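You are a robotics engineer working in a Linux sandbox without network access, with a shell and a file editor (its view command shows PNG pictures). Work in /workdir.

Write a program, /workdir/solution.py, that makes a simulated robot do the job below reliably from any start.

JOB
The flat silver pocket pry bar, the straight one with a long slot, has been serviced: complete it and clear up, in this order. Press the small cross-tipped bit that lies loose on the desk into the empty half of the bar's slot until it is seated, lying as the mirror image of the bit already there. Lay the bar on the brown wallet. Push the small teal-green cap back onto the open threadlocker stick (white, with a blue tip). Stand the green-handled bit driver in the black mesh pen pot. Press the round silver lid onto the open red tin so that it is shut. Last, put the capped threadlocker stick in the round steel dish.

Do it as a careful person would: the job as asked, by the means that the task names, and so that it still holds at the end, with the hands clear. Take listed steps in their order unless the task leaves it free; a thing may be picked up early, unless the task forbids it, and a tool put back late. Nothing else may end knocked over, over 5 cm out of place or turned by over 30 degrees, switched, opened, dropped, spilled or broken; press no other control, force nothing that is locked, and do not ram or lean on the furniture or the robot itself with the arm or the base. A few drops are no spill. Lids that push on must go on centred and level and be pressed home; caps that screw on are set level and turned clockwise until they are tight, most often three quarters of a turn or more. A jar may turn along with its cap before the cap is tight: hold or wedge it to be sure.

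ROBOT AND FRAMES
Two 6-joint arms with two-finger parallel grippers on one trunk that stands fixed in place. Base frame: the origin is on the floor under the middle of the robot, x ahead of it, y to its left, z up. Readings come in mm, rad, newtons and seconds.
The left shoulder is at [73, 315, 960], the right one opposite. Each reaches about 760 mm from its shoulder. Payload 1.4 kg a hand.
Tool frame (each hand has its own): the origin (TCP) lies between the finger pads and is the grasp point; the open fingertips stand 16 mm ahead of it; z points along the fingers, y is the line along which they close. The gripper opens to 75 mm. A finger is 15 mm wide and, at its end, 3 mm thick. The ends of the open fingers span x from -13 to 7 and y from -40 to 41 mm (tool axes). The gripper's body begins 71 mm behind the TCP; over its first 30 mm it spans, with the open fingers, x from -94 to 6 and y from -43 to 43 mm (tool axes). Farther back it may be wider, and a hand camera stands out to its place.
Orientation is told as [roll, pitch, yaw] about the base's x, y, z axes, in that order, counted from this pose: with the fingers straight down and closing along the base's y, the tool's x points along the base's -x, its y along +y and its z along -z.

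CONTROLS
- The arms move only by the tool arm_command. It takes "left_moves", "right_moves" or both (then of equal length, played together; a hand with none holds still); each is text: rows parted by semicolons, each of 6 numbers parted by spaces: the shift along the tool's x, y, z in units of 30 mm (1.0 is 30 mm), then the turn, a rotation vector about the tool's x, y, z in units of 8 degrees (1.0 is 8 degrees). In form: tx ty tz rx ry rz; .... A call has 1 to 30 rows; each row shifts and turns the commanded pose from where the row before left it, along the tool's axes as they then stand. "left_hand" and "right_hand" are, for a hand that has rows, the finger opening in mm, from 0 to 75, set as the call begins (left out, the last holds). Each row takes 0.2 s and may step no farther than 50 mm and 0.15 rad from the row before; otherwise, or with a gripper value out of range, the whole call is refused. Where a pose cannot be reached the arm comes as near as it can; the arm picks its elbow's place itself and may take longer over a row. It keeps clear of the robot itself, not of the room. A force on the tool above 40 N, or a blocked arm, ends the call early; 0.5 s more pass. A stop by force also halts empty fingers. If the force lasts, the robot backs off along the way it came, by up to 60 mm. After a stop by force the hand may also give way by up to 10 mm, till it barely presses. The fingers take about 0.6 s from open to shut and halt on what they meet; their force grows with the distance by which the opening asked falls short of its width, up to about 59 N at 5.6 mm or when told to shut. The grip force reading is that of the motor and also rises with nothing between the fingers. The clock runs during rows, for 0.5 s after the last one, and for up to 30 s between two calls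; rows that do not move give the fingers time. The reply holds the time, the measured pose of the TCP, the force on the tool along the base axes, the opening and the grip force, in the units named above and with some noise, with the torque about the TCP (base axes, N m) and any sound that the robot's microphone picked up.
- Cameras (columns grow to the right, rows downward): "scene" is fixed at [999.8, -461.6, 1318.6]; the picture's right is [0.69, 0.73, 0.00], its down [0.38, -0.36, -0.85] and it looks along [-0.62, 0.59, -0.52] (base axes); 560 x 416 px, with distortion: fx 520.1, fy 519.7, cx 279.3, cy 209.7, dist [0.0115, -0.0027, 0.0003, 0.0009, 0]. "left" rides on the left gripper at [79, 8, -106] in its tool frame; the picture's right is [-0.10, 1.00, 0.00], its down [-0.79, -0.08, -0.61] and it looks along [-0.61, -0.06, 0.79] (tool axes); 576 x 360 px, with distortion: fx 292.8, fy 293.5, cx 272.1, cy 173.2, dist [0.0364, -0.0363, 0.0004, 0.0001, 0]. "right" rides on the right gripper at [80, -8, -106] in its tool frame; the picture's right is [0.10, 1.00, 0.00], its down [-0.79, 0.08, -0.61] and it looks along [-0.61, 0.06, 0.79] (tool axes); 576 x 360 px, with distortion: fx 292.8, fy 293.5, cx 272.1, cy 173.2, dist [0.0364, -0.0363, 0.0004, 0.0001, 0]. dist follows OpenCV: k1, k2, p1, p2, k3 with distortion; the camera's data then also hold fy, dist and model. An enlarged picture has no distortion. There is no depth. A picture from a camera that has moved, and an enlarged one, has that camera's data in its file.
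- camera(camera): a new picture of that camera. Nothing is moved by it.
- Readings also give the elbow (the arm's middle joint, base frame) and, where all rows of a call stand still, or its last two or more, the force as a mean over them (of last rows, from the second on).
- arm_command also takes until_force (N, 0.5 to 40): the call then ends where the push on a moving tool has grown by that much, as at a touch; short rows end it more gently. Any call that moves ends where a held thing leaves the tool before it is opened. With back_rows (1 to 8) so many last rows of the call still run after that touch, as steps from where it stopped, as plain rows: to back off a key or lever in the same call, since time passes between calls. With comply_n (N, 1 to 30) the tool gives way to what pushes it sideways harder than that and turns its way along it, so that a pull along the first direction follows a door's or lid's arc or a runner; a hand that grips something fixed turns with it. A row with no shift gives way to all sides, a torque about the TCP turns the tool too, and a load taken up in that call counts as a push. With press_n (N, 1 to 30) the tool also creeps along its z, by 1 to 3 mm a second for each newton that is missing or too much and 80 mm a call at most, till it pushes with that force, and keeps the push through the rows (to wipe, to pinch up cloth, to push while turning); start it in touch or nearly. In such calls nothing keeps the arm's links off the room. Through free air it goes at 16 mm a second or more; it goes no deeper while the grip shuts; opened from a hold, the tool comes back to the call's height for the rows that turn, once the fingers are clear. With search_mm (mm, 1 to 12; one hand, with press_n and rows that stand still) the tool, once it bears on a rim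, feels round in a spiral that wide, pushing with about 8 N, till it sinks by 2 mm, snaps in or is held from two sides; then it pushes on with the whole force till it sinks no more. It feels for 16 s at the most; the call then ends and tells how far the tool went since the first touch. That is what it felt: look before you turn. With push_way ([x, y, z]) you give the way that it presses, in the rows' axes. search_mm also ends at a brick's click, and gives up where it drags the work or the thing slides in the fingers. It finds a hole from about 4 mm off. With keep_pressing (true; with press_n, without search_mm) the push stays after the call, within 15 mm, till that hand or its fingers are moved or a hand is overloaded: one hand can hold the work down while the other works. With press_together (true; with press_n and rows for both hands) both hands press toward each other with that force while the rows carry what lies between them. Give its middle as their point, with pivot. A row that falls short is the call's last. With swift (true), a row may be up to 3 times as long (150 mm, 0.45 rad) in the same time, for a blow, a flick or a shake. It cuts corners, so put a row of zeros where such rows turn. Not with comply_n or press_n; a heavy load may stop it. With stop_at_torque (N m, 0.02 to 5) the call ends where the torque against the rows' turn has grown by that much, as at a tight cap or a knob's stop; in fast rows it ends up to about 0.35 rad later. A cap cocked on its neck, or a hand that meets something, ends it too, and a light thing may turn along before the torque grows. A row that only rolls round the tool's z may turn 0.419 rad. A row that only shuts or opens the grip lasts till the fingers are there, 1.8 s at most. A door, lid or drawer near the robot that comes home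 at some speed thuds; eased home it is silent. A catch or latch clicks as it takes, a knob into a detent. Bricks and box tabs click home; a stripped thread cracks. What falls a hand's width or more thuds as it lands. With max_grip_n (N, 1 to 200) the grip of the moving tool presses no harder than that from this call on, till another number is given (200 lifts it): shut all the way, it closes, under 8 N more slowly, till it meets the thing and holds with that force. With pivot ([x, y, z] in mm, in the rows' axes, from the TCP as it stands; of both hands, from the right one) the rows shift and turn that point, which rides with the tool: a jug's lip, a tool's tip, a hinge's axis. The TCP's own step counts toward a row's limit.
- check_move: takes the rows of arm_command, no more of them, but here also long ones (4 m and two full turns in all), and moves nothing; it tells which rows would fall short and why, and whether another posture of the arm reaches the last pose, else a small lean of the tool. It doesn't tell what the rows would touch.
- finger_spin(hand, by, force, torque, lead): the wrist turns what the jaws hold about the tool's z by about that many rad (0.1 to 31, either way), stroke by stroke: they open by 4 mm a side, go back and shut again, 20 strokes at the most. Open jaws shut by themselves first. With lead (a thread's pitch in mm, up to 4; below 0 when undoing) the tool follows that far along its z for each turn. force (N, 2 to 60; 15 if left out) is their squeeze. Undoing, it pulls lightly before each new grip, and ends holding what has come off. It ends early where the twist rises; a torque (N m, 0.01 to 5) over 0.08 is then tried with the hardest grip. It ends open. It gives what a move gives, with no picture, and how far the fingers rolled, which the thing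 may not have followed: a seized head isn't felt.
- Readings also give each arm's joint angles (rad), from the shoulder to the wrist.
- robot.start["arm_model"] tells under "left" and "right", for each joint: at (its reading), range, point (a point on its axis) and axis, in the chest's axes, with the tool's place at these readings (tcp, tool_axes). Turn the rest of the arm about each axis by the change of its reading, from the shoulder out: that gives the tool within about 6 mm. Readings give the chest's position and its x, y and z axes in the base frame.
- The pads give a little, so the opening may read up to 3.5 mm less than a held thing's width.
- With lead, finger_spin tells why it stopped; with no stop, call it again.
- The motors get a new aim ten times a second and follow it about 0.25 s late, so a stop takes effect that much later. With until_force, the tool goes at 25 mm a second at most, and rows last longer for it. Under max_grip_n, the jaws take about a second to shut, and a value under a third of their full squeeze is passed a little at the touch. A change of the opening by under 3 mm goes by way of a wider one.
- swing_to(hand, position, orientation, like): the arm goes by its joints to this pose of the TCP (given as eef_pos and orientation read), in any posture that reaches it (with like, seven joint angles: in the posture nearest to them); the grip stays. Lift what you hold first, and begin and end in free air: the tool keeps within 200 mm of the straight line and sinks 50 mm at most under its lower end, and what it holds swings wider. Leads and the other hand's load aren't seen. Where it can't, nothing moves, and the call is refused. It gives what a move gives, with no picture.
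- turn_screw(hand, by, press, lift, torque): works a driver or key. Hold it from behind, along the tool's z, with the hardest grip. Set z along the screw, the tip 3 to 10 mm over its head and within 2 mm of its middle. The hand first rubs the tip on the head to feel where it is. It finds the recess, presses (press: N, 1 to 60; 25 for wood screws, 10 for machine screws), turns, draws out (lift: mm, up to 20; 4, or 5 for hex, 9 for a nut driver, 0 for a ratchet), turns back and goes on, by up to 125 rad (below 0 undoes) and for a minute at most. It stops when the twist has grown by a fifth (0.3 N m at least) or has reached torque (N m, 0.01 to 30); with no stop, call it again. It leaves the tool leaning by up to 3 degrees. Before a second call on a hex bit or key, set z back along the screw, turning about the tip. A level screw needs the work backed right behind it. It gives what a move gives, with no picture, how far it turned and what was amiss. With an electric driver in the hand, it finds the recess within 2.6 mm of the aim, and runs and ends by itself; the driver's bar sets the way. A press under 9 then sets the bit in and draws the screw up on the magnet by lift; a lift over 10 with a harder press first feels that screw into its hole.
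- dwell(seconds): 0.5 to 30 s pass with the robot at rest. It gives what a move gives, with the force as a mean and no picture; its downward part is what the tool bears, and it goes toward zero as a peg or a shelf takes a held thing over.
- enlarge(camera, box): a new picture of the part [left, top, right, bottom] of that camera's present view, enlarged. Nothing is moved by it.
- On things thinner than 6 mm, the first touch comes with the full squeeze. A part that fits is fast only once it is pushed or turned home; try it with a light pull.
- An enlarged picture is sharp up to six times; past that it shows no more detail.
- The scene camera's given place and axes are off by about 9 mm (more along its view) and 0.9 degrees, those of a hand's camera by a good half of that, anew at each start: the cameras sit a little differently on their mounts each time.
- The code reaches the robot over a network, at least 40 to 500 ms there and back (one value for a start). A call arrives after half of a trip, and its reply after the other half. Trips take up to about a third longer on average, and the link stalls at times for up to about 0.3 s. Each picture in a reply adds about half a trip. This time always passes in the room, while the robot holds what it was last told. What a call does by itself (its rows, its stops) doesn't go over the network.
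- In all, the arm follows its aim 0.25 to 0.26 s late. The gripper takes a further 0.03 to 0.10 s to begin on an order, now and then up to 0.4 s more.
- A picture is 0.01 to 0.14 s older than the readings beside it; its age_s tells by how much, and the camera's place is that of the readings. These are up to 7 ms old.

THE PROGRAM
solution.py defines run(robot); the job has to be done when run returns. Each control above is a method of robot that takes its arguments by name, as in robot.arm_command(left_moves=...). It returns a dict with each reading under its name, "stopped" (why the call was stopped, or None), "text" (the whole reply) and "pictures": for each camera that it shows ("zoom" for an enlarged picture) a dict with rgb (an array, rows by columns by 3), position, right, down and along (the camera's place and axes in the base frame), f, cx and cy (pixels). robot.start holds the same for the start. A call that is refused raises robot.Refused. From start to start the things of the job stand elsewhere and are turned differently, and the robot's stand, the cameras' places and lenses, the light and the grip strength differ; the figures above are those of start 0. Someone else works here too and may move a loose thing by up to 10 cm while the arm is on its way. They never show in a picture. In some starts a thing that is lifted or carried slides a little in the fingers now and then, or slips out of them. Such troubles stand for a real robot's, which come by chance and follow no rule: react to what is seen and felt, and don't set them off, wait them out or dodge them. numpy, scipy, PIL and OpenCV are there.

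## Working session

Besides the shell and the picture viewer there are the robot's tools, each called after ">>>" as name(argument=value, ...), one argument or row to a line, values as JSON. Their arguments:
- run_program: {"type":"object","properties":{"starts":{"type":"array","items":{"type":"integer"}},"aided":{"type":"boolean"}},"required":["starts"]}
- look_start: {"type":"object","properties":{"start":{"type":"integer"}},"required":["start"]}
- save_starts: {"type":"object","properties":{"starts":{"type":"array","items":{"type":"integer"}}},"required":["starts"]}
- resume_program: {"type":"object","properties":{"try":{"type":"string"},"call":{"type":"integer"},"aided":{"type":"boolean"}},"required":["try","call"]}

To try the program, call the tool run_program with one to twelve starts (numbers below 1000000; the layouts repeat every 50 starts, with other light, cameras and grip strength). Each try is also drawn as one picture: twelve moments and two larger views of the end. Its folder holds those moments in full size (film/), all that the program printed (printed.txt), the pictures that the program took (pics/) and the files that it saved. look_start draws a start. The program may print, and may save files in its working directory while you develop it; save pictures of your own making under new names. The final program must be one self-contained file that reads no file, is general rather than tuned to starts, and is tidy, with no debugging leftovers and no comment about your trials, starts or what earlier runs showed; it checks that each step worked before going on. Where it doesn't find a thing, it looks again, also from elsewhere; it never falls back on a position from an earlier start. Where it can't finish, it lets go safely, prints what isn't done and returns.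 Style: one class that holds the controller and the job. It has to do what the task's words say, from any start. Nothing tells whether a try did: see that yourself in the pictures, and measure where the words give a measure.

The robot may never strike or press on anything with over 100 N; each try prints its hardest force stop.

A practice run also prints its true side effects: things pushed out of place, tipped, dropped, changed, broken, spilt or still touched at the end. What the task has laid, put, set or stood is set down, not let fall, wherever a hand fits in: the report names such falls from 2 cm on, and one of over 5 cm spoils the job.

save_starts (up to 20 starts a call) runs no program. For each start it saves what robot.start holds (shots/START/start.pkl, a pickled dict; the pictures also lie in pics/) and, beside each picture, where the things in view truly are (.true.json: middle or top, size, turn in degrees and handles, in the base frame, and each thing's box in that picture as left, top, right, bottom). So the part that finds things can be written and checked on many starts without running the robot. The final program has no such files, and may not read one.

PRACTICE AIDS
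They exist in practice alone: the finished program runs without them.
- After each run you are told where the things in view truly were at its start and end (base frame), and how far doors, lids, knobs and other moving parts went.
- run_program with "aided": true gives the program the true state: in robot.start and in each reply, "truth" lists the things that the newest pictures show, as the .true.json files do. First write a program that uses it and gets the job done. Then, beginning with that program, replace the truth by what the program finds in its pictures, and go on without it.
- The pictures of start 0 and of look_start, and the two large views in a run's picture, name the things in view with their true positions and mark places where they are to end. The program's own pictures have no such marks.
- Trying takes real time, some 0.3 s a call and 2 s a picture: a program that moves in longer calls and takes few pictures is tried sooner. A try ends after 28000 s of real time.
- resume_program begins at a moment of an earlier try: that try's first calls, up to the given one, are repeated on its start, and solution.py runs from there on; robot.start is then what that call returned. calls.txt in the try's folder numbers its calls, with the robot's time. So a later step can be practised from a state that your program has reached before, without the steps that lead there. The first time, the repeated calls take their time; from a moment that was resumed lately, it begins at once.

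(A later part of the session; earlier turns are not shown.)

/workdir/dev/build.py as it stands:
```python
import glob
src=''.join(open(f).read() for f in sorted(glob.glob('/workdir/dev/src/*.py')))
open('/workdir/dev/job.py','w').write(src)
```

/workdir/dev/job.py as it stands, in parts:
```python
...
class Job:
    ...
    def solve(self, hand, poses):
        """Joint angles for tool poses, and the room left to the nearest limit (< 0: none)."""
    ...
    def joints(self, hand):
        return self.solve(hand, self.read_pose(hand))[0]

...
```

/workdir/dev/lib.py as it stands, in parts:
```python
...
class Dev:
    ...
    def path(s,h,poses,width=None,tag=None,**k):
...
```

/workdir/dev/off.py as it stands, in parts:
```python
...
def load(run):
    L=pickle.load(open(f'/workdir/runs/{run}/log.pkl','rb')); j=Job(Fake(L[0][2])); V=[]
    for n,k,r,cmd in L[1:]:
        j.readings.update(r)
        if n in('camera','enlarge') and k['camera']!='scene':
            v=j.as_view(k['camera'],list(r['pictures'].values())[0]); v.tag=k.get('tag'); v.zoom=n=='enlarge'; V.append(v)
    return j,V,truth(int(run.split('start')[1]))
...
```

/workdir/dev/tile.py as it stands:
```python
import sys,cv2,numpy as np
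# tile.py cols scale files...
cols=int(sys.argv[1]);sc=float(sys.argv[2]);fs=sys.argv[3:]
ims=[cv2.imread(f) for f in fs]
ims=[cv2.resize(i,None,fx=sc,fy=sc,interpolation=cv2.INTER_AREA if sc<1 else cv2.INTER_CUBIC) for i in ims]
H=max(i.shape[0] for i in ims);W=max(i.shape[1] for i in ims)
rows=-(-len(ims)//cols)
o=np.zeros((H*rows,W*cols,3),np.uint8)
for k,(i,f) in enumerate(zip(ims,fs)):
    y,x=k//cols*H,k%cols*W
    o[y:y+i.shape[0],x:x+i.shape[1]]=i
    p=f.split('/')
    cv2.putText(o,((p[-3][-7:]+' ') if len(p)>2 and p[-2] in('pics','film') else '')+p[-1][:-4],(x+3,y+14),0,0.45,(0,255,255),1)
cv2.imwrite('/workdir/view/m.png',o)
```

```bash
cd /workdir && cat dev/src/45_find.py dev/src/50_move.py dev/src/60_look.py
```

```text
    # ------------------------------------------------------------ searching

    def chart(self, views, cue, height):
        """One cue of all these views, laid out on the level plane at this height over the desk."""
        total, weights = 0, 0.2
        for view in views:
            back = inverse(self.eye(view))
            plane = np.c_[back[:3, :2] * CELL, carry(back, np.r_[CORNER, DESK + height])[0]]
            warp = np.vstack([view.f * plane[:2] + np.outer(view.centre, plane[2]), plane[2]])

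            def laid(image):
                return cv2.warpPerspective(image, warp, CELLS, flags=cv2.INTER_LINEAR | cv2.WARP_INVERSE_MAP)

            layer = edge_field(laid(view.tones[..., 1]), 1.5) if cue == "edge" else laid(view.cues[cue])
            depth = np.add.outer(np.float32(plane[2, 1] * np.arange(CELLS[1]) + plane[2, 2]),
                                 np.float32(plane[2, 0] * np.arange(CELLS[0])))
            weight = laid(view.free) * ramp(depth, 800, 350) * (depth > 0)
            total, weights = total + weight * np.array(cv2.split(layer)), weights + weight
        return (total / weights) ** (2 if cue == "busy" else 1)

    def sightings(self, name, views):
        """Poses at which a thing may rest on the desk, each with its score, the likeliest first."""
        marks = (MARKS | LATER_MARKS)[name]
        charts = [self.chart(views, cue, corners[0, 2]) for cue, corners in marks]
        yaws = np.arange(0, *TURNS.get(name, [1])) * DEG
        scores = np.zeros((len(yaws), *CELLS[::-1]), np.float32)
        for score, yaw in zip(scores, yaws):
            for chart, (cue, corners) in zip(charts, marks):
                answer = sum(map(correlate, chart, cv2.split(stencil(cue, corners, yaw))))
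                score += np.minimum(answer, 0.8) / len(charts)
        reach = np.minimum(*(norm(PLACES - arm.points[0, :2]) for arm in self.arm.values()))
        best = scores.max(0) * (reach < 830)
        while best.max() > 0.2:
            cell = np.unravel_index(best.argmax(), best.shape)
            pose = frame([*PLACES[cell], DESK], spin(yaws[scores[:, *cell].argmax()] * Z))
            if self.clearance(pose[None], np.zeros((1, 3)), [name, "desk"])[0] > 6:
                yield best[cell], pose
            best[norm(PLACES - PLACES[cell]) < SHAPES[name].half[0] + 8] = 0

    def calibrate(self, views):
        """Learn the arms' errors from how the coloured things shift from view to view.

        One kind of landmark may be mistaken, so each in turn is left to the last.
        """
        marks = []
        for name in LANDMARKS:
            for view in views:
                score, pose = next(self.sightings(name, [view]), (0, None))
                if score > 0.35 and self.outline(name, view, self.state, pose)[2] > 0.5:
                    point = MARKS[name][0][1][0] * Z
                    pixel = project(view, carry(inverse(self.eye(view)) @ pose, point))[0]
                    marks.append((score, name, view, pose, point, pixel))
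        start, best = self.belief(), (-1, None)
        for last in LANDMARKS:
            self.accept(start)
            support = 0
            for _, name, view, pose, point, pixel in sorted(marks, key=lambda mark: (mark[1] == last, -mark[0])):
                if name not in self.anchor:
                    self.believe(name, pose, LOST)
                fit = self.pin(name, view, point, pixel, LANDMARKS[name])
                if fit.surprise < 14:
                    self.accept(fit)
                    support += 14 - fit.surprise
            best = max(best, (support, self.belief()), key=lambda option: option[0])
        self.accept(best[1])
        self.anchor.clear()
    # ------------------------------------------------------------ moving

    def call(self, control, **arguments):
        reply = getattr(self.robot, control)(**arguments)
        self.readings.update(reply)
        self.snaps += any(word in str(reply.get("heard")) for word in ("snap", "click"))
        return reply

    def play(self, hand, path, **options):
        """Command these joint angles one after the other, in rows that are short enough."""
        arm, rows = self.arm[hand], []
        arm.parked = False
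        for goal in path:
            start = self.solve(hand, arm.aim)[0]
            way = change_from(arm.aim, self.forward(hand, goal))
            count = int(max(norm(way[:3]) / 42, norm(way[3:]) / 0.13)) + 1
            for pose in self.forward(hand, np.linspace(start, goal, count + 1)[1:]):
                step = change_from(np.eye(4), inverse(arm.aim) @ pose) / ROW_UNITS
                rows.append(" ".join(f"{value:.5f}" for value in step))
                arm.aim = pose
        for first in range(0, len(rows), 30):
            moves = {hand + "_moves": ";".join(rows[first:first + 30])}
            stopped = self.call("arm_command", **moves, **options)["stopped"]
            if stopped:
                self.halt(hand)
                raise Setback(f"the {hand} arm was stopped: {stopped}")

    def halt(self, hand):
        """After a call that ended early, set the commanded pose to where the arm is."""
        self.arm[hand].aim = self.read_pose(hand)
        with suppress(self.robot.Refused):
            self.call("swing_to", hand=hand, position=list(self.readings[hand + "_eef_pos"]),
                      orientation=list(self.readings[hand + "_orientation"]),
                      like=list(self.readings[hand + "_joint angles"]))

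    def follow(self, hand, route, pace):
        """Go along a route of joint angles, easing in and out, and lead the joints' friction."""
        route = np.vstack([self.joints(hand), route])
        poses = self.forward(hand, route)
        legs = change_from(poses[:-1], poses[1:])
        way = np.r_[0, np.cumsum(np.maximum(norm(legs[:, :3]), 300 * norm(legs[:, 3:])) + 1e-6)]
        count = int(way[-1] / pace) + 3
        marks = np.cumsum(np.minimum(np.minimum(np.arange(1, count + 1), np.arange(count, 0, -1)), 2.5))
        path = np.transpose([np.interp(marks / marks[-1] * way[-1], way, angles) for angles in route.T])
        lead, path = np.zeros(6), np.vstack([route[0], path])
        for row, step in zip(path[1:], np.diff(path, axis=0)):
            lead = np.clip(lead + 4 * step, -SLIDING, SLIDING)
            row += lead
        self.play(hand, [*path[1:], path[-1]])

    def slide(self, hand, pose, pace=12):
        """Move the tool in a straight line."""
        start = self.tool(hand)
        poses = nudged(start, np.linspace(0, 1, 7)[1:, None] * change_from(start, pose))
        self.follow(hand, self.joints_for(hand, poses)[0], pace)

    def travel(self, hand, pose):
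        """Move the tool by its joints, lifted as far as needed to pass over everything."""
        start, goal = self.joints(hand), self.joints_for(hand, pose)[0]
        best = -np.inf, None
        for lift in np.arange(0, 41, 5) * DEG:
            ends = [np.r_[q[0], max(q[1] - lift, self.arm[hand].limits[1, 0] + 0.05), q[2:]]
                    for q in (start, goal)]
            route = np.vstack([np.linspace(start, ends[0], 5)[1:], np.linspace(*ends, 25)[1:],
                               np.linspace(ends[1], goal, 5)[1:]])
            poses = self.tool(hand, route)
            gaps = self.clearance(poses, self.body(hand))
            away = np.minimum(*(norm(poses[:, :3, 3] - end[:3, 3]) for end in (self.tool(hand), pose)))
            spare = np.min(gaps - np.minimum(0.3 * away, 25))
            best = max(best, (min(spare, 0), route), key=lambda option: option[0])
            if spare >= 0:
                break
        self.follow(hand, best[1], 30 if self.held(hand) else 38)

    def correction(self, hand, pose, within):
        """The step of as few joints as possible toward a pose, and how far off the tool is.

        Joints stick and then jump, so each one that moves adds an error of its own.
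        """
        joints = self.joints(hand)
        slopes = self.jacobian(hand, joints, carry(pose, FINGERTIP)[0]) / within[:, None]
        miss = slopes @ (self.joints_for(hand, pose)[0] - joints)
        best = np.inf, None
        for used in np.transpose(combinations(*[[False, True]] * 6))[1:]:
            step = np.zeros(6)
            step[used] = np.linalg.lstsq(slopes[:, used], miss, rcond=1e-3)[0]
            expected = np.sum((miss - slopes @ step) ** 2) + np.sum((slopes * JUMP * used) ** 2)
            best = min(best, (expected, step), key=lambda option: option[0])
        return best[1], norm(miss)

    def settle(self, hand, pose, across, height=1.5):
        """Jog the joints until the fingertips are within these distances of a pose."""
        arm, within = self.arm[hand], np.r_[across, across, height, np.full(3, 2.5 * DEG)]
        if self.correction(hand, pose, within)[1] < 1:
            return False
        if norm(change_from(self.tool(hand), pose)[:3]) > 6:
            self.slide(hand, pose, 8)
        for _ in range(8):
            step, miss = self.correction(hand, pose, within)
            if miss < 1:
                break
            before, sense = self.joints(hand), np.sign(step)
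            goal = before + step
            jog = goal + sense * arm.jog
            self.play(hand, [jog, goal + sense * SLIDING * np.clip(abs(step) / STICKING, 0, 1), goal, goal])
            short = (goal - self.joints(hand)) * sense
            arm.jog = np.clip(arm.jog + 0.5 * np.clip(short, -0.3 * DEG, 0.3 * DEG), SLIDING, 1.6 * STICKING)
        return True

    def sunk(self, hand, pose):
        """How far the fingertips are below those of a pose."""
        return (carry(pose, FINGERTIP) - carry(self.tool(hand), FINGERTIP))[0, 2]

    def relax(self, hand):
        """Take the load off the arm: command it to where it is."""
        self.play(hand, np.linspace(self.solve(hand, self.arm[hand].aim)[0], self.joints(hand), 4)[1:])

    def descend(self, hand, pose, beyond):
        """Come straight down through a pose, by this much at most; whether something stopped it."""
        if self.sunk(hand, pose) < -6:
            self.slide(hand, raised(pose, 1), 5)
        while (sunk := self.sunk(hand, pose)) < beyond - 1:
            goal = raised(pose, -min(sunk + 4, beyond + 1))
            step = self.correction(hand, goal, np.r_[1, 1, 0.5, np.full(3, 2 * DEG)])[0]
            goal, sense = self.joints(hand) + step, np.sign(step)
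            self.play(hand, [goal - step / 2 + sense * STICKING, goal + sense * SLIDING, goal + sense * SLIDING])
            if self.sunk(hand, pose) < sunk + 0.7:
                return True
        return False

    def press(self, hand, pose, newtons):
        """Push straight down on what the hand touches, harder and harder; whether it snapped home."""
        snaps = self.snaps
        for force in np.arange(4, newtons + 1, 4):
            sunk = self.sunk(hand, pose)
            goal = self.joints_for(hand, raised(pose, -sunk - 1))[0]
            give = -self.jacobian(hand, goal, carry(pose, FINGERTIP)[0])[2] / STIFFNESS
            start, goal = self.solve(hand, self.arm[hand].aim)[0], goal + give * force
            self.play(hand, [*np.linspace(start, goal, 3)[1:], goal])
            if self.snaps > snaps or self.sunk(hand, pose) > 6:
                break
        self.relax(hand)
        return self.snaps > snaps

    def grip(self, hand, width, **options):
        self.arm[hand].opening = width
        self.play(hand, [self.solve(hand, self.arm[hand].aim)[0]], **{hand + "_hand": float(width)}, **options)

    # ------------------------------------------------------------ planning

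    def held(self, hand):
        return [name for name, holder in self.holder.items() if holder == hand]

    def body(self, hand):
        """Points on the hand and on what it holds."""
        return np.vstack([hand_points(self.width(hand))]
                         + [carry(self.in_parent(name), hull_points(SHAPES[name])) for name in self.held(hand)])

    def clearance(self, poses, points, ignore=()):
        """The least distance from points that ride with each pose to the desk and what rests there."""
        spots = carry(poses, points)
        gap = np.full(len(poses), 99.0) if "desk" in ignore else spots[..., 2].min(1) - DESK
        for name in set(self.anchor) - set(self.holder) - set(ignore):
            form = SHAPES[name]
            local = carry(inverse(self.pose(name)), spots)
            outside = abs(local - form.middle) - form.half
            beside = norm(np.maximum(outside[..., :2], 0)) + np.minimum(outside[..., :2].max(-1), 0)
            if form.radius:
                beside = norm(local[..., :2]) - form.radius
            if name in WALLS:
                beside = np.maximum(beside, -beside - WALLS[name])
            distance = np.hypot(np.maximum(beside, 0), np.maximum(outside[..., 2], 0))
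            gap = np.minimum(gap, (distance + np.minimum(np.maximum(beside, outside[..., 2]), 0)).min(1))
        return gap

    def rate(self, hand, poses, points, ignore=(), rise=30):
        """What it costs to come down to each pose: high near a limit or a thing, else about 0."""
        cost = np.full(len(poses), np.inf)
        room = self.solve(hand, poses @ inverse(self.tool(hand)) @ self.read_pose(hand))[1]
        near = np.flatnonzero(room > -0.15)
        if len(near):
            room = np.minimum(*(self.joints_for(hand, raised(poses[near], z), 1)[1] for z in (0, rise)))
            near, room = near[room > 0.01], room[room > 0.01]
        if len(near):
            gap = np.minimum.reduce(
                [self.clearance(raised(poses[near], z), points, (*ignore, "desk")) for z in (0, rise / 2)]
                + [self.clearance(poses[near], HOUSING)])
            cost[near] = np.where(gap > 2, 0.06 / (room + 0.02) + 12 / np.maximum(gap, 2), np.inf)
        return cost

    # ------------------------------------------------------------ looking

    def picture(self, hand, name=None, margin=6.0):
        """A view from a hand's camera: all of it, or enlarged on a thing."""
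        if name is None:
            return self.as_view(hand, self.call("camera", camera=hand)["pictures"][hand])
        lens = self.arm[hand].lens
        here = SimpleNamespace(hand=hand, joints=self.joints(hand), width=self.width(hand))
        seen, slopes = self.seen_pose(name, here, self.state)
        points = carry(seen, self.shape_of(name, here).focus)
        margin += 2 * np.sqrt(np.trace((slopes @ self.cover @ slopes.T)[:2, :2]))
        pixels = np.vstack([project(lens, points + [side, side, 0]) for side in (-margin, margin)])
        low, high = np.clip([pixels.min(0), pixels.max(0)], 0, lens.size)
        size = lens.size * np.clip(((high - low) / lens.size).max(), 1 / 6, 1)
        low = np.clip((low + high - size) / 2, 0, lens.size - size)
        box = [round(value) for value in np.r_[low, low + size]]
        return self.as_view(hand, self.call("enlarge", camera=hand, box=box)["pictures"]["zoom"])

    @staticmethod
    def merit(fit, share):
        """How good a fit is; 0 if it does not convince, or covers less than this share of the outline."""
        sound = fit and fit.share > share and fit.score > 0.42 and fit.quality > 0.3 and fit.surprise < 30
        return fit.score + fit.quality if sound else 0

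    def track(self, name, view):
        """Fit a thing to a view, and take the result if it convinces."""
        fit = self.match(name, view)
        if self.merit(fit, 0.45):
            self.accept(fit)
        return self.merit(fit, 0.45) > 0

    def measure(self, hand, name, share=0.0):
        """Measure a thing in an enlarged picture. It may have shifted, or lie the other way round."""
        view, before = self.picture(hand, name), self.belief()
        fits = [self.match(name, view)]
        if self.merit(fits[0], share) < 1.35:
            self.doubt(name, 3 * SLID if name in self.holder else SHIFTED)
            fits.append(self.match(name, view))
            if name in ("bar", "bit") and name not in self.holder:
                self.believe(name, self.pose(name) @ turned(Z, np.pi))
                fits.append(self.match(name, view))
        merits = [self.merit(fit, share) - 0.08 * (k > 0) for k, fit in enumerate(fits)]
        self.accept(fits[np.argmax(merits)] if max(merits) > 0 else before)
        return max(merits) > 0

    def look(self, hand, name):
        """Measure a thing that has to be as it is believed to be."""
        before = self.pose(name)
        if not self.measure(hand, name) and name not in self.holder:
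            self.forget(name)
            raise Setback(f"the {name} is not where it was")
        if before[:3, 0] @ self.pose(name)[:3, 0] < 0:
            raise Setback(f"the {name} lies the other way round")

    def lift(self, hand):
        """Raise a hand by its shoulder until it is above all that may stand on the desk."""
        route = self.joints(hand) - np.outer(np.arange(0, 0.5, 0.02), np.eye(6)[1])
        route = route[route[:, 1] > self.arm[hand].limits[1, 0]]
        low = np.sum(carry(self.tool(hand, route), self.body(hand))[..., 2].min(1) < HIGH)
        if low:
            self.follow(hand, route[:low + 1][-1:], 25)

    def park(self, hand):
        """Lift a hand and swing it out to its own side."""
        arm = self.arm[hand]
        if not arm.parked:
            swing = arm.at[0] + arm.axes[0, 2] * (0.6 * arm.side - heading(arm.tool[:3, 3] - arm.points[0]))
            self.lift(hand)
            self.travel(hand, self.tool(hand, np.r_[swing, arm.at[1] - 0.2, arm.at[2:]]))
            arm.parked = True

    def use(self, hand):
        self.park(HANDS[hand == "left"])

    def overlook(self, place, aside=0.0):
        """Bring the better placed camera to look down on a place, past what its hand holds."""
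        best = np.inf, None, None
        for hand, arm in self.arm.items():
            target = np.r_[place[:2], DESK]
            gazes = np.array([[-0.45, 0.38, 0.81], [-0.45, -0.38, 0.81]] if self.held(hand) else [[-0.37, 0, 0.93]])
            yaw, tilt, far, gaze = combinations(np.arange(-90, 91, 15) * DEG, np.arange(-20, 51, 5) * DEG,
                                                [1, 1.15, 1.3, 1.5], range(len(gazes)))
            axes = pointing(heading(target - arm.points[0]) + yaw, tilt)[:, :3, :3]
            camera = target - 290 * far[:, None] * (axes @ gazes[gaze, :, None])[..., 0]
            poses = frame(camera - axes @ arm.mount[:3, 3], axes)
            cost = self.rate(hand, poses, self.body(hand), rise=0) + abs(yaw - aside) + 2 * abs(tilt) + 2 * far
            cost += norm(target - arm.points[0]) / 400 + 0.2 * arm.parked
            cost[carry(poses, self.body(hand))[..., 2].min(1) < HIGH] = np.inf
            best = min(best, (cost.min(), hand, poses[cost.argmin()]), key=lambda option: option[0])
        _, hand, pose = best
        if hand is None:
            raise Setback("a place on the desk is out of sight")
        self.use(hand)
        self.lift(hand)
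        self.travel(hand, pose)
        return hand

    def survey(self, swing=0.0):
        """Pictures of the whole desk, from the hands that are empty."""
        views = []
        for hand in (hand for hand in HANDS if not self.held(hand)):
            self.use(hand)
            self.lift(hand)
            for posture in SURVEY[hand]:
                self.follow(hand, [posture + swing * np.eye(6)[0]], 38)
                if self.width(hand) > 70:
                    self.track("fingers", self.picture(hand, "fingers"))
                if self.width(hand) > 1:
                    self.grip(hand, 0)
                views.append(self.picture(hand))
        return views

    def confirm(self, name, pose):
        """Check a sighting from close by."""
        hand = self.overlook(pose[:3, 3])
        self.believe(name, pose)
        if not self.measure(hand, name, 0.4):
            del self.anchor[name]
        return name in self.anchor

    def outlooks(self, name):
        """Ever wider sets of views in which to search for a thing."""
        if name in self.last_seen:
            yield [self.picture(self.overlook(self.last_seen[name], aside)) for aside in (-0.8, 0.8)]
        for swing in (0.0, 0.25, -0.25):
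            yield self.survey(swing)

    def search(self, name, outlooks):
        for views in outlooks:
            if any(self.confirm(name, pose) for _, pose in islice(self.sightings(name, views), 3)):
                return True
        return False

    def need(self, *names):
        for name in names:
            if name not in self.anchor and not self.search(name, self.outlooks(name)):
                raise Setback(f"the {name} is nowhere to be seen")

    def find_all(self):
        """Survey the desk. The bar, the bit and whatever is in doubt are checked from close by."""
        for hand in HANDS:
            self.lift(hand)
        views = self.survey()
        self.calibrate(views)
        for name in MARKS:
            for _, pose in islice(self.sightings(name, views), name not in ("bar", "bit")):
                self.believe(name, pose)
                if sum(self.track(name, view) for view in views) < 2:
                    self.forget(name)
        for name in MARKS:
            if name in self.anchor:
                self.doubt(name, SHIFTED / 2)
            else:
                self.search(name, [views])
```

```bash
cd /workdir && cat dev/src/70_handle.py dev/src/80_job.py
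```

```text
    # ------------------------------------------------------------ handling

    @staticmethod
    def grasps(name):
        """Tool poses in a thing's frame by which it can be picked up, and their costs."""
        grip = GRIPS[name]
        yaws = np.arange(0, 360, 15) if SHAPES[name].radius else [180, 0]
        spot, yaw, tilt, lean = combinations(range(len(grip.spots)), yaws, grip.tilts, grip.leans)
        spot = np.array(grip.spots, float)[spot]
        poses = pointing(yaw * DEG, tilt * DEG, lean * DEG)
        poses[:, :3, 3] = spot[:, :3] - poses[:, :3, :3] @ (FINGERTIP - grip.depth * Z)
        tips = np.vstack([finger(side, grip.opening)[0][:4] for side in (-1, 1)])
        poses[:, 2, 3] += np.maximum(grip.floor - carry(poses, tips)[..., 2].min(1), 0)
        return poses, spot[:, 3] + (abs(tilt) + 3 * abs(lean)) / 40

    def plan(self, name):
        """The best hand and grasp for a thing's way home, and the halt if it takes two grasps.

        An arm wavers most along its reach, so the fingers had better close across it.
        """
        grip, ignore = GRIPS[name], [name, "bar"] if name == "bit" else [name]
        grasps, costs = self.grasps(name)
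        goals, goal_costs = self.goals(name)

        def taking(pose):
            poses, play = pose @ grasps, grip.opening - grip.width
            return np.array([costs + self.rate(hand, poses, hand_points(grip.opening), ignore)
                             + 20 / play * abs(np.cos(heading(poses[:, :3, 1]) - heading(pose[:3, 3] - arm.points[0])))
                             for hand, arm in self.arm.items()])

        @cache
        def placing(hand, grasp):
            return np.min(goal_costs + self.rate_goals(HANDS[hand], name, grasps[grasp], goals))

        def homeward(cost, limit):
            best = limit, None
            for choice in zip(*np.unravel_index(np.argsort(cost, None)[:200], cost.shape)):
                if cost[choice] >= best[0]:
                    break
                best = min(best, (cost[choice] + placing(*choice), choice), key=lambda option: option[0])
            return best

        here, halt = taking(self.pose(name)), None
        least, choice = homeward(here, np.inf)
        for detour, pose in self.halts(name):
            if detour + here.min() + 2 < least and np.isfinite(here.min()):
                there = taking(pose)
                first = detour + here + there
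                second, onward = homeward(there, least - min(first.min(), 1e6))
                if onward and np.isfinite(first.min()):
                    least, choice, halt = first.min() + second, np.unravel_index(first.argmin(), first.shape), pose
        if choice is None:
            raise Setback(f"no hand can take the {name} to the {HOMES[name]}")
        return HANDS[choice[0]], grasps[choice[1]], halt

    def halts(self, name):
        """Free poses on the desk, between a thing and the others, and the cost of going by them."""
        start, found = self.pose(name), []
        ways = [(self.pose(other) - start)[:3, 3] * [1, 1, 0] for other in self.anchor if other not in self.holder]
        for far in (30, 70, 120, 190):
            bearings = {round(heading(way) / 0.4): way / norm(way) for way in ways if norm(way) > far}
            for bearing, turn in zip(*combinations(list(bearings), np.arange(-135, 181, 45) * DEG)):
                pose = nudged(start, np.r_[far * bearings[bearing], turn * Z])
                pose[2, 3] = DESK
                if self.clearance(pose[None], hull_points(SHAPES[name]), [name, "desk"])[0] > 25:
                    found.append((2 + far / 200 + abs(turn) / 4, pose))
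        return sorted(found, key=lambda halt: halt[0])

    def rate_goals(self, hand, name, grasp, goals):
        home = HOMES[name]
        load = carry(inverse(grasp), hull_points(SHAPES[name]))
        poses = self.pose(home) @ goals @ grasp
        ignore = [name] if home in WALLS else [name, home]
        return self.rate(hand, poses, np.vstack([hand_points(GRIPS[name].opening), load]), ignore, GRIPS[name].rise)

    def goals(self, name):
        """Poses in the frame of its home at which a thing may be let go, and their costs."""
        turn = np.arange(0, 360, 10) * DEG
        if name == "bit":
            return SEAT[None], np.zeros(1)
        if name == "bar":
            return raised(turned(Z, turn), 18), 0.5 * np.sin(turn) ** 2
        if name == "driver":
            turn, lean, way = combinations(turn[::2], [0, 12 * DEG, 22 * DEG], turn[::4])
            upright = turned(Z, turn) @ turned(Y, np.pi / 2) @ frame([0, 0, -11.5])
            leaning = turned(Z, way) @ frame(np.outer(-58 * np.tan(lean), X)) @ turned(Y, lean) @ turned(Z, -way)
            return raised(leaning @ raised(upright, 61), 4), lean
        if name == "capped stick":
            turn, far, way = combinations(turn[::2], [0, 18, 36], turn[::4])
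            places = np.c_[far * np.cos(way), far * np.sin(way), np.full(len(far), 13.5)]
            return frame(places) @ turned(Z, turn), far / 50
        return raised(turned(Z, turn), {"cap": 55.6, "lid": 54.5}[name]), np.zeros(len(turn))

    def align(self, hand, pose_of, names, across, height=1.5):
        """Look and correct in turn, until a look leaves nothing to correct."""
        self.settle(hand, pose_of(), 1.5 * across, height)
        for _ in range(3):
            for name in names:
                self.look(hand, name)
            if not self.settle(hand, pose_of(), across, height):
                break

    def feel_desk(self, hand):
        """Tell the filter that the fingertips touch the desk."""
        self.visit(hand, self.joints(hand))
        tool, slopes = self.linearise(lambda states: self.tool(hand, None, states), self.state)
        tips = carry(tool, np.vstack([finger(side, self.width(hand))[0][:4] for side in (-1, 1)]))
        tip = tips[tips[:, 2].argmin()]
        fit = self.weigh(self.state, slopes, np.r_[Z, np.cross(tip - tool[:3, 3], Z)][None],
                         DESK - tip[2:], np.array([4.0]))
        if fit.surprise < 16:
            self.accept(fit)

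    def pick(self, name, hand, grasp):
        def above(height):
            return raised(self.pose(name) @ grasp, height)

        grip = GRIPS[name]
        top = max(SHAPES[name].top - carry(grasp, FINGERTIP)[0, 2], 0)
        self.use(hand)
        self.grip(hand, grip.opening)
        self.travel(hand, above(top + 40))
        self.look(hand, name)
        self.align(hand, lambda: above(top + 8), [name], min((grip.opening - grip.width) / 7, 2), 3)
        if grip.floor:
            self.align(hand, lambda: above(0), [name], 1.6, 1.6)
        else:
            self.settle(hand, above(3), 1.0)
            if self.descend(hand, above(0), 8):
                self.feel_desk(hand)
            self.relax(hand)
            self.look(hand, name)
        self.grip(hand, 0, max_grip_n=grip.force)
        self.take(name, hand)
        self.slide(hand, raised(self.tool(hand), 15), 6)
        if not self.holds(hand):
            raise Setback(f"the {name} was not caught")

    def take(self, name, hand):
        """From now on the thing rides with the tool, between whose fingers it has been centred."""
        pose = inverse(self.tool(hand)) @ self.pose(name)
        if not SHAPES[name].radius:
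            side = np.sign(pose[1, 1])
            pose = nudged(pose, np.r_[0, 0, 0, np.cross(pose[:3, 1], side * Y)])
        middle = carry(pose, SHAPES[name].middle)[0]
        self.taken_at[name], self.holder[name] = self.pose(name), hand
        self.believe(name, nudged(pose, -middle[1] * np.eye(6)[1]), TAKEN)

    def holds(self, hand):
        """Whether the fingers stand as far apart as what they should hold is wide."""
        return any(-6 < self.width(hand) - GRIPS[name].width < 4 for name in self.held(hand))

    def fetch(self, name):
        """Pick a thing up with a grasp that suits its home, if need be after setting it elsewhere."""
        for _ in range(3):
            hand, grasp, halt = self.plan(name)
            self.pick(name, hand, grasp)
            if halt is None:
                return
            self.put_down(name, halt)
        raise Setback(f"no grasp of the {name} suits the {HOMES[name]}")

    def bring(self, name):
        """Fetch a thing, carry it above its home and measure both; gives the hand and the goal."""
        home = HOMES[name]
        self.need(name, home)
        if name not in self.holder:
            self.fetch(name)
        hand = self.holder[name]
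        if name == "driver":
            self.look(self.overlook(self.pose(home)[:3, 3]), home)
        self.doubt(name, SLID)
        goals, costs = self.goals(name)
        costs = costs + self.rate_goals(hand, name, inverse(self.in_parent(name)), goals)
        if np.isinf(costs.min()):
            self.put_down(name, self.taken_at[name])
            raise Setback(f"the {name} cannot be taken to the {home} as it is held")
        goal = goals[costs.argmin()]
        self.use(hand)
        self.travel(hand, self.tool_for(name, goal, GRIPS[name].rise))
        self.look(hand, name)
        if name != "driver":
            self.look(hand, home)
        return hand, goal

    def tool_for(self, name, goal, height=0.0):
        """The tool's pose that holds a thing this high above its goal."""
        return raised(self.pose(HOMES[name]) @ goal @ inverse(self.in_parent(name)), height)

    def release(self, name, opening, rise):
        """Let go of a thing and take the fingers away from it."""
        hand, pose = self.holder[name], self.pose(name)
        self.relax(hand)
        del self.holder[name]
        self.believe(name, pose, TAKEN)
        self.grip(hand, opening)
        self.slide(hand, raised(self.tool(hand), rise), 8)

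    def set_down(self, name, pose, rise):
        """Lower a held thing until it is borne, with the tool about at this pose, and let go."""
        hand = self.holder[name]
        self.settle(hand, raised(pose, 5), 2, 2)
        self.descend(hand, pose, 8)
        self.release(name, GRIPS[name].opening, rise)

    def put_down(self, name, place):
        """Set a held thing down on the desk."""
        hand = self.holder[name]
        self.use(hand)
        self.travel(hand, raised(place @ inverse(self.in_parent(name)), 35))
        self.doubt(name, SLID)
        self.look(hand, name)
        self.set_down(name, place @ inverse(self.in_parent(name)), SHAPES[name].top + 10)
        self.believe(name, place)

    def push_home(self, hand, name, spot, axes, newtons):
        """Press on a spot of a thing with the shut fingertips, unless it has snapped home."""
        snaps = self.snaps
        for _ in range(2):
            self.look(hand, name)
            pose = frame(carry(self.pose(name), spot)[0] - axes @ FINGERTIP, axes)
            self.grip(hand, 0)
            self.travel(hand, raised(pose, 12))
            self.settle(hand, raised(pose, 4), 0.9)
            self.descend(hand, pose, 8)
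            if self.snaps == snaps:
                self.press(hand, pose, newtons)
            self.slide(hand, raised(self.tool(hand), 25), 8)
            self.doubt(name, PLACED)
            if self.snaps > snaps:
                return
            self.grip(hand, 40)
        raise Setback(f"the {name} did not snap home")

    def offset(self, name):
        """Where a thing is, seen from its home."""
        return (inverse(self.pose(HOMES[name])) @ self.pose(name))[:3, 3]
    # ------------------------------------------------------------ the job

    def seat_bit(self):
        hand, goal = self.bring("bit")
        self.align(hand, lambda: self.tool_for("bit", goal, 13), ["bit", "bar"], 1.2)
        self.align(hand, lambda: self.tool_for("bit", goal, 8.8), ["bit", "bar"], 0.8, 1.0)
        axes, snaps = self.tool(hand)[:3, :3], self.snaps
        self.release("bit", 12, 20)
        self.believe("bit", self.pose("bar") @ raised(SEAT, 3), PLACED)
        if self.snaps == snaps:
            self.push_home(hand, "bit", np.array([-6.0, 0, 6.4]), axes, 24)
        self.look(hand, "bit")
        if norm(self.offset("bit") - SEAT[:3, 3]) > 4:
            raise Setback("the bit is not in its seat")
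        self.forget("bit")

    def lay_bar(self):
        hand, goal = self.bring("bar")
        self.set_down("bar", self.tool_for("bar", goal), 40)
        self.look(hand, "bar")
        if norm(self.offset("bar") - 18 * Z) > 25:
            raise Setback("the bar does not lie on the wallet")

    def cap_stick(self):
        hand, goal = self.bring("cap")
        self.align(hand, lambda: self.tool_for("cap", goal, 22), ["cap", "stick"], 1.2)
        self.align(hand, lambda: self.tool_for("cap", goal, 15.5), ["cap", "stick"], 0.8)
        pose, snaps = self.tool_for("cap", goal), self.snaps
        self.descend(hand, pose, 3)
        if self.snaps == snaps and self.sunk(hand, pose) < -7:
            raise Setback("the cap caught on the stick's tip")
        if self.snaps == snaps:
            self.press(hand, pose, 28)
        self.release("cap", 38, 45)
        if self.snaps == snaps:
            self.push_home(hand, "cap", 24 * Z, pose[:3, :3], 28)
        self.believe("capped stick", self.pose("stick"), SHIFTED / 2 + LYING * 0.01)
        self.forget("cap")
        self.forget("stick")
        self.measure(hand, "capped stick")

    def stand_driver(self):
        hand, goal = self.bring("driver")
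        self.set_down("driver", self.tool_for("driver", goal), 50)
        self.forget("driver")
        view = self.picture(self.overlook(self.pose("pot")[:3, 3]))
        mouth = norm(PLACES - self.pose("pot")[:2, 3]) < 45
        handle = self.chart([view], "green", 100)[0][mouth].sum() * CELL ** 2
        self.say("HANDLE", handle)
        if handle < 150 and self.search("driver", islice(self.outlooks("driver"), 1)):
            raise Setback("the driver is not in the pot")

    def shut_tin(self):
        hand, goal = self.bring("lid")
        self.align(hand, lambda: self.tool_for("lid", goal, 13), ["lid", "tin"], 1.2)
        self.align(hand, lambda: self.tool_for("lid", goal, 5.5), ["lid", "tin"], 0.8)
        axes, snaps = self.tool(hand)[:3, :3], self.snaps
        self.descend(hand, self.tool_for("lid", goal), 3)
        self.release("lid", 75, 25)
        self.believe("lid", self.pose("tin") @ goal, PLACED)
        if self.snaps == snaps:
            self.push_home(hand, "lid", 1.5 * Z, axes, 36)
        self.look(hand, "lid")

    def put_stick(self):
        hand, goal = self.bring("capped stick")
        self.set_down("capped stick", self.tool_for("capped stick", goal), 55)
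        self.look(hand, "capped stick")
        if norm(self.offset("capped stick")[:2]) > 55:
            raise Setback("the stick is not in the dish")

    def recover(self):
        """After a setback: notice what has slipped out, and get the hands out of the way."""
        for hand in HANDS:
            if not self.holds(hand):
                for name in self.held(hand):
                    self.forget(name)
            if not self.arm[hand].parked:
                self.lift(hand)

    def attempt(self, step):
        for _ in range(4):
            try:
                step()
                return True
            except Setback as setback:
                print(setback)
                self.recover()
        return False

    def work(self):
        steps = {"press the bit into the bar": self.seat_bit, "lay the bar on the wallet": self.lay_bar,
                 "cap the stick": self.cap_stick, "stand the driver in the pot": self.stand_driver,
                 "shut the tin": self.shut_tin, "put the stick in the dish": self.put_stick}
        self.find_all()
        for words, step in list(steps.items()):
            if not self.attempt(step):
                break
            del steps[words]
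        for name in list(self.holder):
            self.put_down(name, self.taken_at[name])
        for hand in HANDS:
            self.park(hand)
        print("Not done: " + "; ".join(steps) if steps else "All done.")


def run(robot):
    Job(robot).work()
```

```bash
cd /workdir && cat dev/devjob.py dev/stub.py dev/show.sh dev/ovs.sh dev/ed.py; ls; ls tries 2>/dev/null | tail -20
```

```text
"""dev subclass: logging"""
import sys; sys.path.insert(0,'/workdir/dev')
import importlib.util, pickle, traceback, time, os, shutil
import numpy as np, cv2
import glob
src=''.join(open(f).read() for f in sorted(glob.glob('/workdir/dev/src/*.py')))
open('job_used.py','w').write(src)
spec=importlib.util.spec_from_file_location('job',os.path.abspath('job_used.py')); job=importlib.util.module_from_spec(spec); sys.modules['job']=job; spec.loader.exec_module(job)
from job import *
np.set_printoptions(precision=2,suppress=True,linewidth=200)
NAMES={'bar':'pocket pry bar','bit':'cross bit','wallet':'wallet','cap':'threadlocker cap','stick':'threadlocker stick','driver':'magnetic bit handle','pot':'pen pot','tin':'lever-lid tin','lid':'tin lid','dish':'steel parts dish'}
class Dev(Job):
    def __init__(s,robot):
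        s.log=[('start',{},dict(robot.start),None)]; s.out=open('out.txt','w',buffering=1); s.T={t['name']:t for t in robot.start.get('truth',[])}; s.n=0; s.last_view=None
        super().__init__(robot)
    def checkpoint(s,tag):
        d={k:v for k,v in s.__dict__.items() if k not in('robot','out','log')}; d['readings']={k:v for k,v in s.readings.items() if k!='pictures'}; d['calls']=len(s.log)-1
        pickle.dump(d,open('ck_%s.pkl'%tag,'wb'))
    def say(s,*a): print('%3d %5.0f'%(len(s.log)-1,s.readings['clock']),*a,file=s.out)
    def call(s,control,**k):
        r=super().call(control,**k)
        for t in r.get('truth',[]): s.T[t['name']]=t
        s.log.append((control,k,r,{h:s.arm[h].aim.copy() for h in HANDS}))
        if r.get('stopped'): s.say('STOP',r['text'][:300])
        if r.get('heard'): s.say('SOUND',r['heard'])
        return r
    def true(s,n):
        t=s.T.get(NAMES[n]); return t and '[%d %d %d] %d %d'%(*t['centre'],t['yaw'],t['tilt'])
    def true_pose(s,n):
        t=s.T[NAMES[n]]; return frame([*t['centre'][:2],t['foot_top_z'][0]],spin(Z*(t['yaw']+(180 if n=='bit' else 0))*DEG))
    def match(s,name,view,*a,**k):
        f=super().match(name,view,*a,**k)
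        if s.quiet and view.f<330: return f
        if f is None: s.say('match',name,'not in view'); return f
        msg='%s sc%.2f q%.2f sh%.2f su%.0f'%(name,f.score,f.quality,f.share,f.surprise)
        e=''
        if name!='fingers':
            P=s.pose(name,f.state,view); c=carry(P,SHAPES[name].middle if name!='bar' else np.array([0,0,3.5]))[0]
            if name=='lid': c=carry(P,np.array([0,0,3.5]))[0]
            e='est %s %.0f %.0f true %s'%(c.round(1),heading(P[:3,0])/DEG,np.arccos(min(1,P[2,2]))/DEG,s.true(name))
        s.say('match',view.hand[0],'f%.0f'%view.f,msg,e)
        if not hasattr(view,'im'):
            view.im=(255*(view.rgb[:,:,::-1]/255)**.7).astype(np.uint8); view.k=len(s.log)-1; view.rows=0
        p,d,_=s.outline(name,view,f.state)
        if len(p):
            for a in project(view,carry(inverse(s.eye(view,f.state))@s.pose(name,f.state,view),p)): cv2.circle(view.im,(int(a[0]*16),int(a[1]*16)),10,(0,255,0) if view.rows%2==0 else (255,0,255),-1,cv2.LINE_AA,4)
        view.rows+=1; cv2.putText(view.im,msg,(3,14+14*view.rows),0,0.42,(0,255,255),1); os.makedirs('ov',exist_ok=True); cv2.imwrite('ov/%03d.jpg'%view.k,view.im)
        return f
    def settle(s,hand,pose,*a,**k):
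        n=len(s.log); e0=change_from(s.tool(hand),pose); r=super().settle(hand,pose,*a,**k); e=change_from(s.tool(hand),pose)
        if r: s.say('settle',len(s.log)-n,'from',e0[:3].round(1),'to',e[:3].round(1),(e[3:]/DEG).round(1))
        return r
    def play(s,hand,path,**k):
        super().play(hand,path,**k)
        if s.ref is not None: s.say('   ',(carry(s.tool(hand),FINGERTIP)-carry(s.ref,FINGERTIP))[0].round(1),'F',s.readings[hand+'_wrist_force'],*[(n,s.true(n)) for n in s.watch])
    ref=None; watch=[]
    def descend(s,hand,pose,*a):
        s.ref=pose; r=super().descend(hand,pose,*a); s.ref=None; s.say('descend',r); return r
    def press(s,hand,pose,*a):
        s.ref=pose; r=super().press(hand,pose,*a); s.ref=None; s.say('press',r); return r
    def plan(s,name):
        t=time.time(); h,g,v=super().plan(name); s.say('PLAN',name,h,'tilt %.0f'%(np.arccos(min(1,-g[2,2]))/DEG),g[:3,3].round(),'%.1fs'%(time.time()-t),'' if v is None else ('VIA',v[:2,3].round(),round(heading(v[:3,0])/DEG))); return h,g,v
    def take(s,name,hand):
        s.say('TAKE',name,'width',s.width(hand),(inverse(s.tool(hand))@s.pose(name))[:3,3].round(1)); super().take(name,hand)
    def release(s,name,*a):
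        h=s.holder[name]; s.say('RELEASE',name,(inverse(s.pose(HOMES[name]))@s.pose(name))[:3,3].round(1) if HOMES[name] in s.anchor else ''); super().release(name,*a)
    def recover(s):
        s.say('SETBACK',repr(sys.exc_info()[1])); super().recover()
    def attempt(s,step):
        s.say('STEP',step.__name__); s.checkpoint(step.__name__); r=super().attempt(step); s.save(); return r
    def find_all(s):
        s.quiet=True; super().find_all(); s.quiet=False; s.say('found',list(s.anchor))
    quiet=False
    def save(s):
        pickle.dump(s.log,open('log.pkl','wb'))
        pickle.dump({k:getattr(s,k) for k in('state','cover','anchor','holder')},open('state.pkl','wb'))
def runner(fn,cls=Dev):
    def run(robot):
        d=cls(robot)
        try: fn(d)
        except Exception as e:
            d.say(traceback.format_exc()); print('FAILED',repr(e)[:150])
        finally: d.save()
    return run
NAMES['capped stick']='threadlocker stick'

def resumer(folder,tag,fn):
    """continue from a checkpoint of an earlier try (resume_program at its 'calls')"""
    def run(robot):
        d=Dev.__new__(Dev); d.__dict__.update(pickle.load(open(f'/workdir/runs/{folder}/ck_{tag}.pkl','rb')))
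        d.robot=robot; d.out=open('out.txt','w',buffering=1); d.log=[None]*(d.calls+1)
        try: fn(d)
        except Exception as e:
            d.say(traceback.format_exc()); print('FAILED',repr(e)[:150])
        finally: d.save()
    return run
import sys; sys.path.insert(0,'/workdir/dev')
from devjob import *
run=runner(lambda d:d.work())
#!/bin/bash
# show.sh run from to [pattern]
awk -v a=$2 -v b=$3 '$1>=a && $1<=b' /workdir/runs/$1/out.txt | grep -E "${4:-.}" | sed -E 's/^ *([0-9]+) +[0-9]+ /\1 /; s/match //; s/\[ +/[/g; s/ +/ /g; s/est //; s/true/T/' | cut -c1-130
#!/bin/bash
# ovs.sh run cols scale n n n
r=$1; c=$2; s=$3; shift 3; python /workdir/dev/tile.py $c $s $(for n in "$@"; do printf "/workdir/runs/$r/ov/%03d.jpg " $n; done)
def sub(p,*pairs):
    p='/workdir/dev/src/'+p if '/' not in p else p
    s=open(p).read()
    for a,b in pairs:
        assert a in s,(p,a); s=s.replace(a,b)
    open(p,'w').write(s)
def cut(p,a,b,new):
    p='/workdir/dev/src/'+p if '/' not in p else p
    s=open(p).read(); i=s.index(a); k=s.index(b,i) if b else len(s); open(p,'w').write(s[:i]+new+s[k:])
dev
pics
runs
shots
solution.py
start0
view
```

```bash
cd /workdir && ls runs | tail -12; dev/show.sh 017_start12 236 400 'PLAN|TAKE|RELEASE|SETBACK|STOP|SOUND|settle|match|descend|press|STEP' | head -90
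```

```text
013_start8
014_start3
014_start5
015_start12
015_start5
016_start5
017_start0
017_start12
017_start14
017_start2
017_start6
017_start8
241 STEP shut_tin
241 PLAN lid left tilt 0 [1. -1. 19.] 0.2s 
245 l f696 lid sc0.96 q0.95 sh1.00 su3 [301.6 140.7 763.5] -0 0 T [311 141 764] -45 0
254 settle 9 from [-1.2 2.7 -25.3] to [1.1 4.1 1.1] [-0.7 -1.1 -0. ]
255 l f737 lid sc0.92 q0.84 sh0.98 su2 [301.5 140.7 763.5] 0 0 T [311 141 764] -45 0
263 settle 8 from [0.8 4.4 1.7] to [-1.7 5.7 0.8] [-1.2 -1.9 0. ]
264 l f723 lid sc0.93 q0.92 sh0.99 su1 [301.7 140.7 763.5] 0 0 T [311 141 764] -45 0
272 settle 8 from [-1.3 5.7 1. ] to [-1.1 4.9 1.2] [-0.6 -1.6 0.1]
273 l f733 lid sc0.94 q0.95 sh1.00 su1 [301.7 140.6 763.5] 0 0 T [311 141 764] -45 0
281 settle 8 from [-1.1 4.7 1.2] to [1.5 4.3 0.1] [-1.1 -0.4 0.1]
290 settle 9 from [1.5 4.3 -11.8] to [-1.9 4.7 -1.2] [-0.2 -0.2 0.2]
291 l f704 lid sc0.91 q0.82 sh0.99 su3 [301.6 140.4 763.5] 0 0 T [311 141 764] -43 0
299 settle 8 from [-1.9 4. -1. ] to [-0.1 4.7 -0.2] [-0.3 0. 0.3]
300 l f713 lid sc0.89 q0.83 sh0.97 su10 [301.3 140.1 763.5] 0 0 T [310 139 764] -44 0
308 settle 8 from [-0.7 3.8 -0.3] to [0.4 4. 1. ] [-0.2 0. 0.2]
309 l f718 lid sc0.89 q0.81 sh0.97 su5 [301.2 140. 763.5] 0 0 T [310 138 764] -44 0
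317 settle 8 from [0.2 3.4 1. ] to [0.5 4.4 0.9] [0.2 -0.2 0.1]
318 TAKE lid width 68.8 [3.2 4.6 18.2]
321 l f651 lid sc0.74 q0.87 sh0.93 su0 [473.4 91.5 851.8] 100 1 T [481 93 850] 55 0
322 l f605 tin sc0.73 q0.60 sh0.44 su3 [476. 94.9 788.3] 1 0 T [484 93 789] -35 0
322 l f605 tin sc0.73 q0.60 sh0.44 su1 [476.5 94.3 788.3] 1 0 T [484 93 789] -35 0
331 settle 9 from [3.8 3.4 -20.3] to [-0.1 4.8 1.6] [0.4 -0.7 0.4]
332 l f699 lid sc0.75 q0.88 sh0.93 su0 [476.7 90.3 829.6] 101 1 T [485 92 828] 57 1
333 l f594 tin sc0.79 q0.74 sh0.30 su5 [475.9 94.2 788.3] 1 0 T [484 93 789] -35 0
341 settle 8 from [-0.2 3.5 2.1] to [1.8 5.2 2.6] [-0.3 -1.5 0.1]
342 l f690 lid sc0.76 q0.87 sh0.93 su0 [474.7 89.4 829.1] 101 2 T [483 91 827] 57 2
343 l f594 tin sc0.82 q0.69 sh0.27 su3 [476.3 94.2 788.3] 1 0 T [484 93 789] -35 0
352 settle 9 from [2.4 5.4 2.5] to [0.5 3.7 -0.3] [-0.7 -0.1 0.2]
353 l f708 lid sc0.76 q0.90 sh0.93 su0 [476.4 90.9 831.6] 101 1 T [485 92 830] 56 2
354 l f594 tin sc0.80 q0.69 sh0.31 su2 [476.1 94.1 788.3] 1 0 T [484 93 789] -35 0
362 settle 8 from [0.1 3.5 -0.1] to [1.1 3.9 -0.6] [0.4 -0.9 0.6]
371 settle 9 from [1.1 3.9 -8.1] to [0. 5.3 1. ] [0.3 -1.3 0.4]
372 l f699 lid sc0.78 q0.88 sh0.93 su0 [476.4 89.1 822.7] 101 1 T [484 90 821] 56 1
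373 l f581 tin sc0.81 q0.80 sh0.28 su1 [476.1 94. 788.3] 1 0 T [484 93 789] -35 0
381 settle 8 from [0.2 5.2 1.2] to [-0.1 6.1 -0.4] [-0.1 -1.6 0.1]
382 l f703 lid sc0.77 q0.85 sh0.93 su0 [476.7 88.3 824. ] 101 2 T [484 89 823] 57 2
383 l f584 tin sc0.82 q0.68 sh0.28 su16 [476.5 94.5 788.3] 1 0 T [484 94 789] -36 0
392 settle 9 from [0.8 7.7 -0.5] to [0.4 6.3 0.1] [1.1 -0.2 -0.2]
393 l f718 lid sc0.71 q0.65 sh0.93 su1 [477.5 88.8 823.6] 102 1 T [486 91 822] 57 1
394 l f581 tin sc0.81 q0.67 sh0.28 su12 [477. 95. 788.3] 1 0 T [486 96 789] -36 0
```

```bash
cd /workdir && cat > dev/jogs.py <<'E'
import sys,pickle,numpy as np
sys.path.insert(0,'/workdir/dev')
import job as J
run,a,b=sys.argv[1],int(sys.argv[2]),int(sys.argv[3])
L=pickle.load(open(f'/workdir/runs/{run}/log.pkl','rb'))
class R: start=L[0][2]
j=J.Job(R)
np.set_printoptions(precision=2,suppress=True,linewidth=200)
for i in range(a,b):
    c,k,r,aim=L[i]
    if c!='arm_command': print(i,c); continue
    h='left' if 'left_moves' in k else 'right'
    j.readings.update(r); q=j.joints(h); qa=j.solve(h,aim[h])[0]
    print(i,h[0],(q/J.DEG),'aim-q',((qa-q)/J.DEG),'F',r[h+'_wrist_force'], [l for l in r['text'].split('\n') if 'short' in l or 'near' in l or 'clear' in l][:1])
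E
python dev/build.py; python dev/jogs.py 017_start12 246 275
```

```text
246 l [ 32.39  29.09 114.71  36.27  89.19   4.6 ] aim-q [-0.36 -0.08  0.47  0.32  0.47 -0.86] F [2.4, -0.7, 0.3] []
247 l [ 32.36  28.98 114.79  36.36  89.19   4.46] aim-q [-0.54 -0.55 -0.09  0.61  0.   -0.56] F [-1.2, 0.9, -0.1] []
248 l [ 32.35  28.47 114.76  36.6   89.1    4.45] aim-q [-0.52 -0.1   0.02  0.28  0.09 -0.55] F [-1.7, 1.3, 1.0] []
249 l [ 32.44  28.79 114.42  37.02  89.07   4.43] aim-q [-0.67 -0.31  0.33 -0.17  0.03 -0.57] F [-2.8, 2.4, 0.7] []
250 l [ 32.31  28.97 114.03  36.95  89.03   4.3 ] aim-q [-0.55 -0.18  0.39  0.1   0.04 -0.51] F [-2.2, 0.6, 1.4] []
251 l [ 32.3   29.32 113.6   37.66  88.93   4.11] aim-q [-0.55 -0.34  0.42  0.02  0.1  -0.3 ] F [-2.9, 1.7, 1.4] []
252 l [ 32.77  29.48 113.32  38.18  89.75   4.47] aim-q [-0.48 -0.16  0.27 -0.08  0.22 -0.36] F [-2.0, 2.2, 1.1] []
253 l [ 32.71  29.65 113.21  38.33  89.61   5.09] aim-q [-0.63 -0.16  0.1   0.11  0.14 -0.63] F [-2.5, 2.6, 1.9] []
254 l [ 32.62  29.84 113.03  38.48  89.37   4.72] aim-q [-0.57 -0.18  0.18  0.01  0.23 -0.61] F [-2.8, 1.6, 1.0] []
255 enlarge
256 l [ 32.47  30.12 112.68  38.88  89.19   4.34] aim-q [-0.57 -0.27  0.34 -0.13  0.19 -0.3 ] F [-3.2, 2.1, 1.4] []
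257 l [ 32.44  30.27 112.54  38.96  89.04   4.94] aim-q [-0.71 -0.15  0.13  0.16  0.14 -0.6 ] F [-2.0, 1.6, 1.6] []
258 l [ 32.38  30.08 112.3   39.29  89.07   4.3 ] aim-q [-0.65 -0.16  0.24  0.18 -0.03 -0.47] F [-2.8, 2.2, 0.9] []
259 l [ 32.75  30.17 112.11  39.86  89.89   4.56] aim-q [-0.38 -0.08  0.18 -0.13  0.29 -0.26] F [-1.9, 2.7, 0.2] []
260 l [ 32.66  30.32 111.91  39.65  89.61   4.93] aim-q [-0.52 -0.15  0.19  0.24  0.28 -0.37] F [-1.1, 1.6, 0.6] []
261 l [ 32.67  30.43 111.67  39.88  89.44   4.66] aim-q [-0.64 -0.1   0.23  0.29  0.17 -0.52] F [0.7, 0.9, 0.4] []
262 l [ 32.58  30.8  111.4   39.97  89.43   4.56] aim-q [-0.64 -0.36  0.26  0.51  0.01 -0.52] F [0.0, -0.1, 0.5] []
263 l [ 32.55  30.96 111.12  40.18  89.3    4.64] aim-q [-0.61 -0.16  0.26  0.48  0.13 -0.61] F [0.3, -0.2, 0.0] []
264 enlarge
265 l [ 32.57  31.28 110.61  40.87  89.04   4.38] aim-q [-0.74 -0.32  0.51  0.03  0.26 -0.44] F [-0.6, 0.9, 1.6] []
266 l [ 32.44  28.71 114.41  36.7   88.92   4.42] aim-q [-0.76 -0.39  0.25  0.43  0.12 -0.58] F [-3.4, 1.3, 0.3] []
267 l [ 32.25  29.39 113.69  37.35  88.65   4.24] aim-q [-0.64 -0.68  0.71 -0.09  0.28 -0.45] F [-2.6, 3.1, -0.1] []
268 l [ 32.87  29.25 113.48  37.86  89.95   4.69] aim-q [-0.62 -0.24  0.21  0.33  0.1  -0.45] F [-2.1, 2.2, 0.7] []
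269 l [ 32.74  29.66 113.08  37.84  89.72   5.12] aim-q [-0.63 -0.4   0.39  0.53  0.23 -0.44] F [2.2, -0.6, 0.0] []
270 l [ 32.77  29.93 112.88  38.61  89.6    4.7 ] aim-q [-0.73 -0.27  0.18  0.12  0.12 -0.5 ] F [-3.4, 1.9, 0.4] []
271 l [ 32.63  30.4  112.36  38.83  89.36   4.44] aim-q [-0.65 -0.46  0.52  0.02  0.24 -0.3 ] F [-1.7, 0.9, 1.0] []
272 l [ 32.33  30.45 111.9   39.38  89.06   4.42] aim-q [-0.47 -0.44  0.45  0.26  0.3  -0.44] F [-2.1, 1.0, 1.4] []
273 enlarge
274 l [ 32.83  30.82 111.62  39.75  89.82   4.76] aim-q [-0.51 -0.36  0.27  0.26  0.34 -0.34] F [-2.6, 1.9, -0.5] []
```

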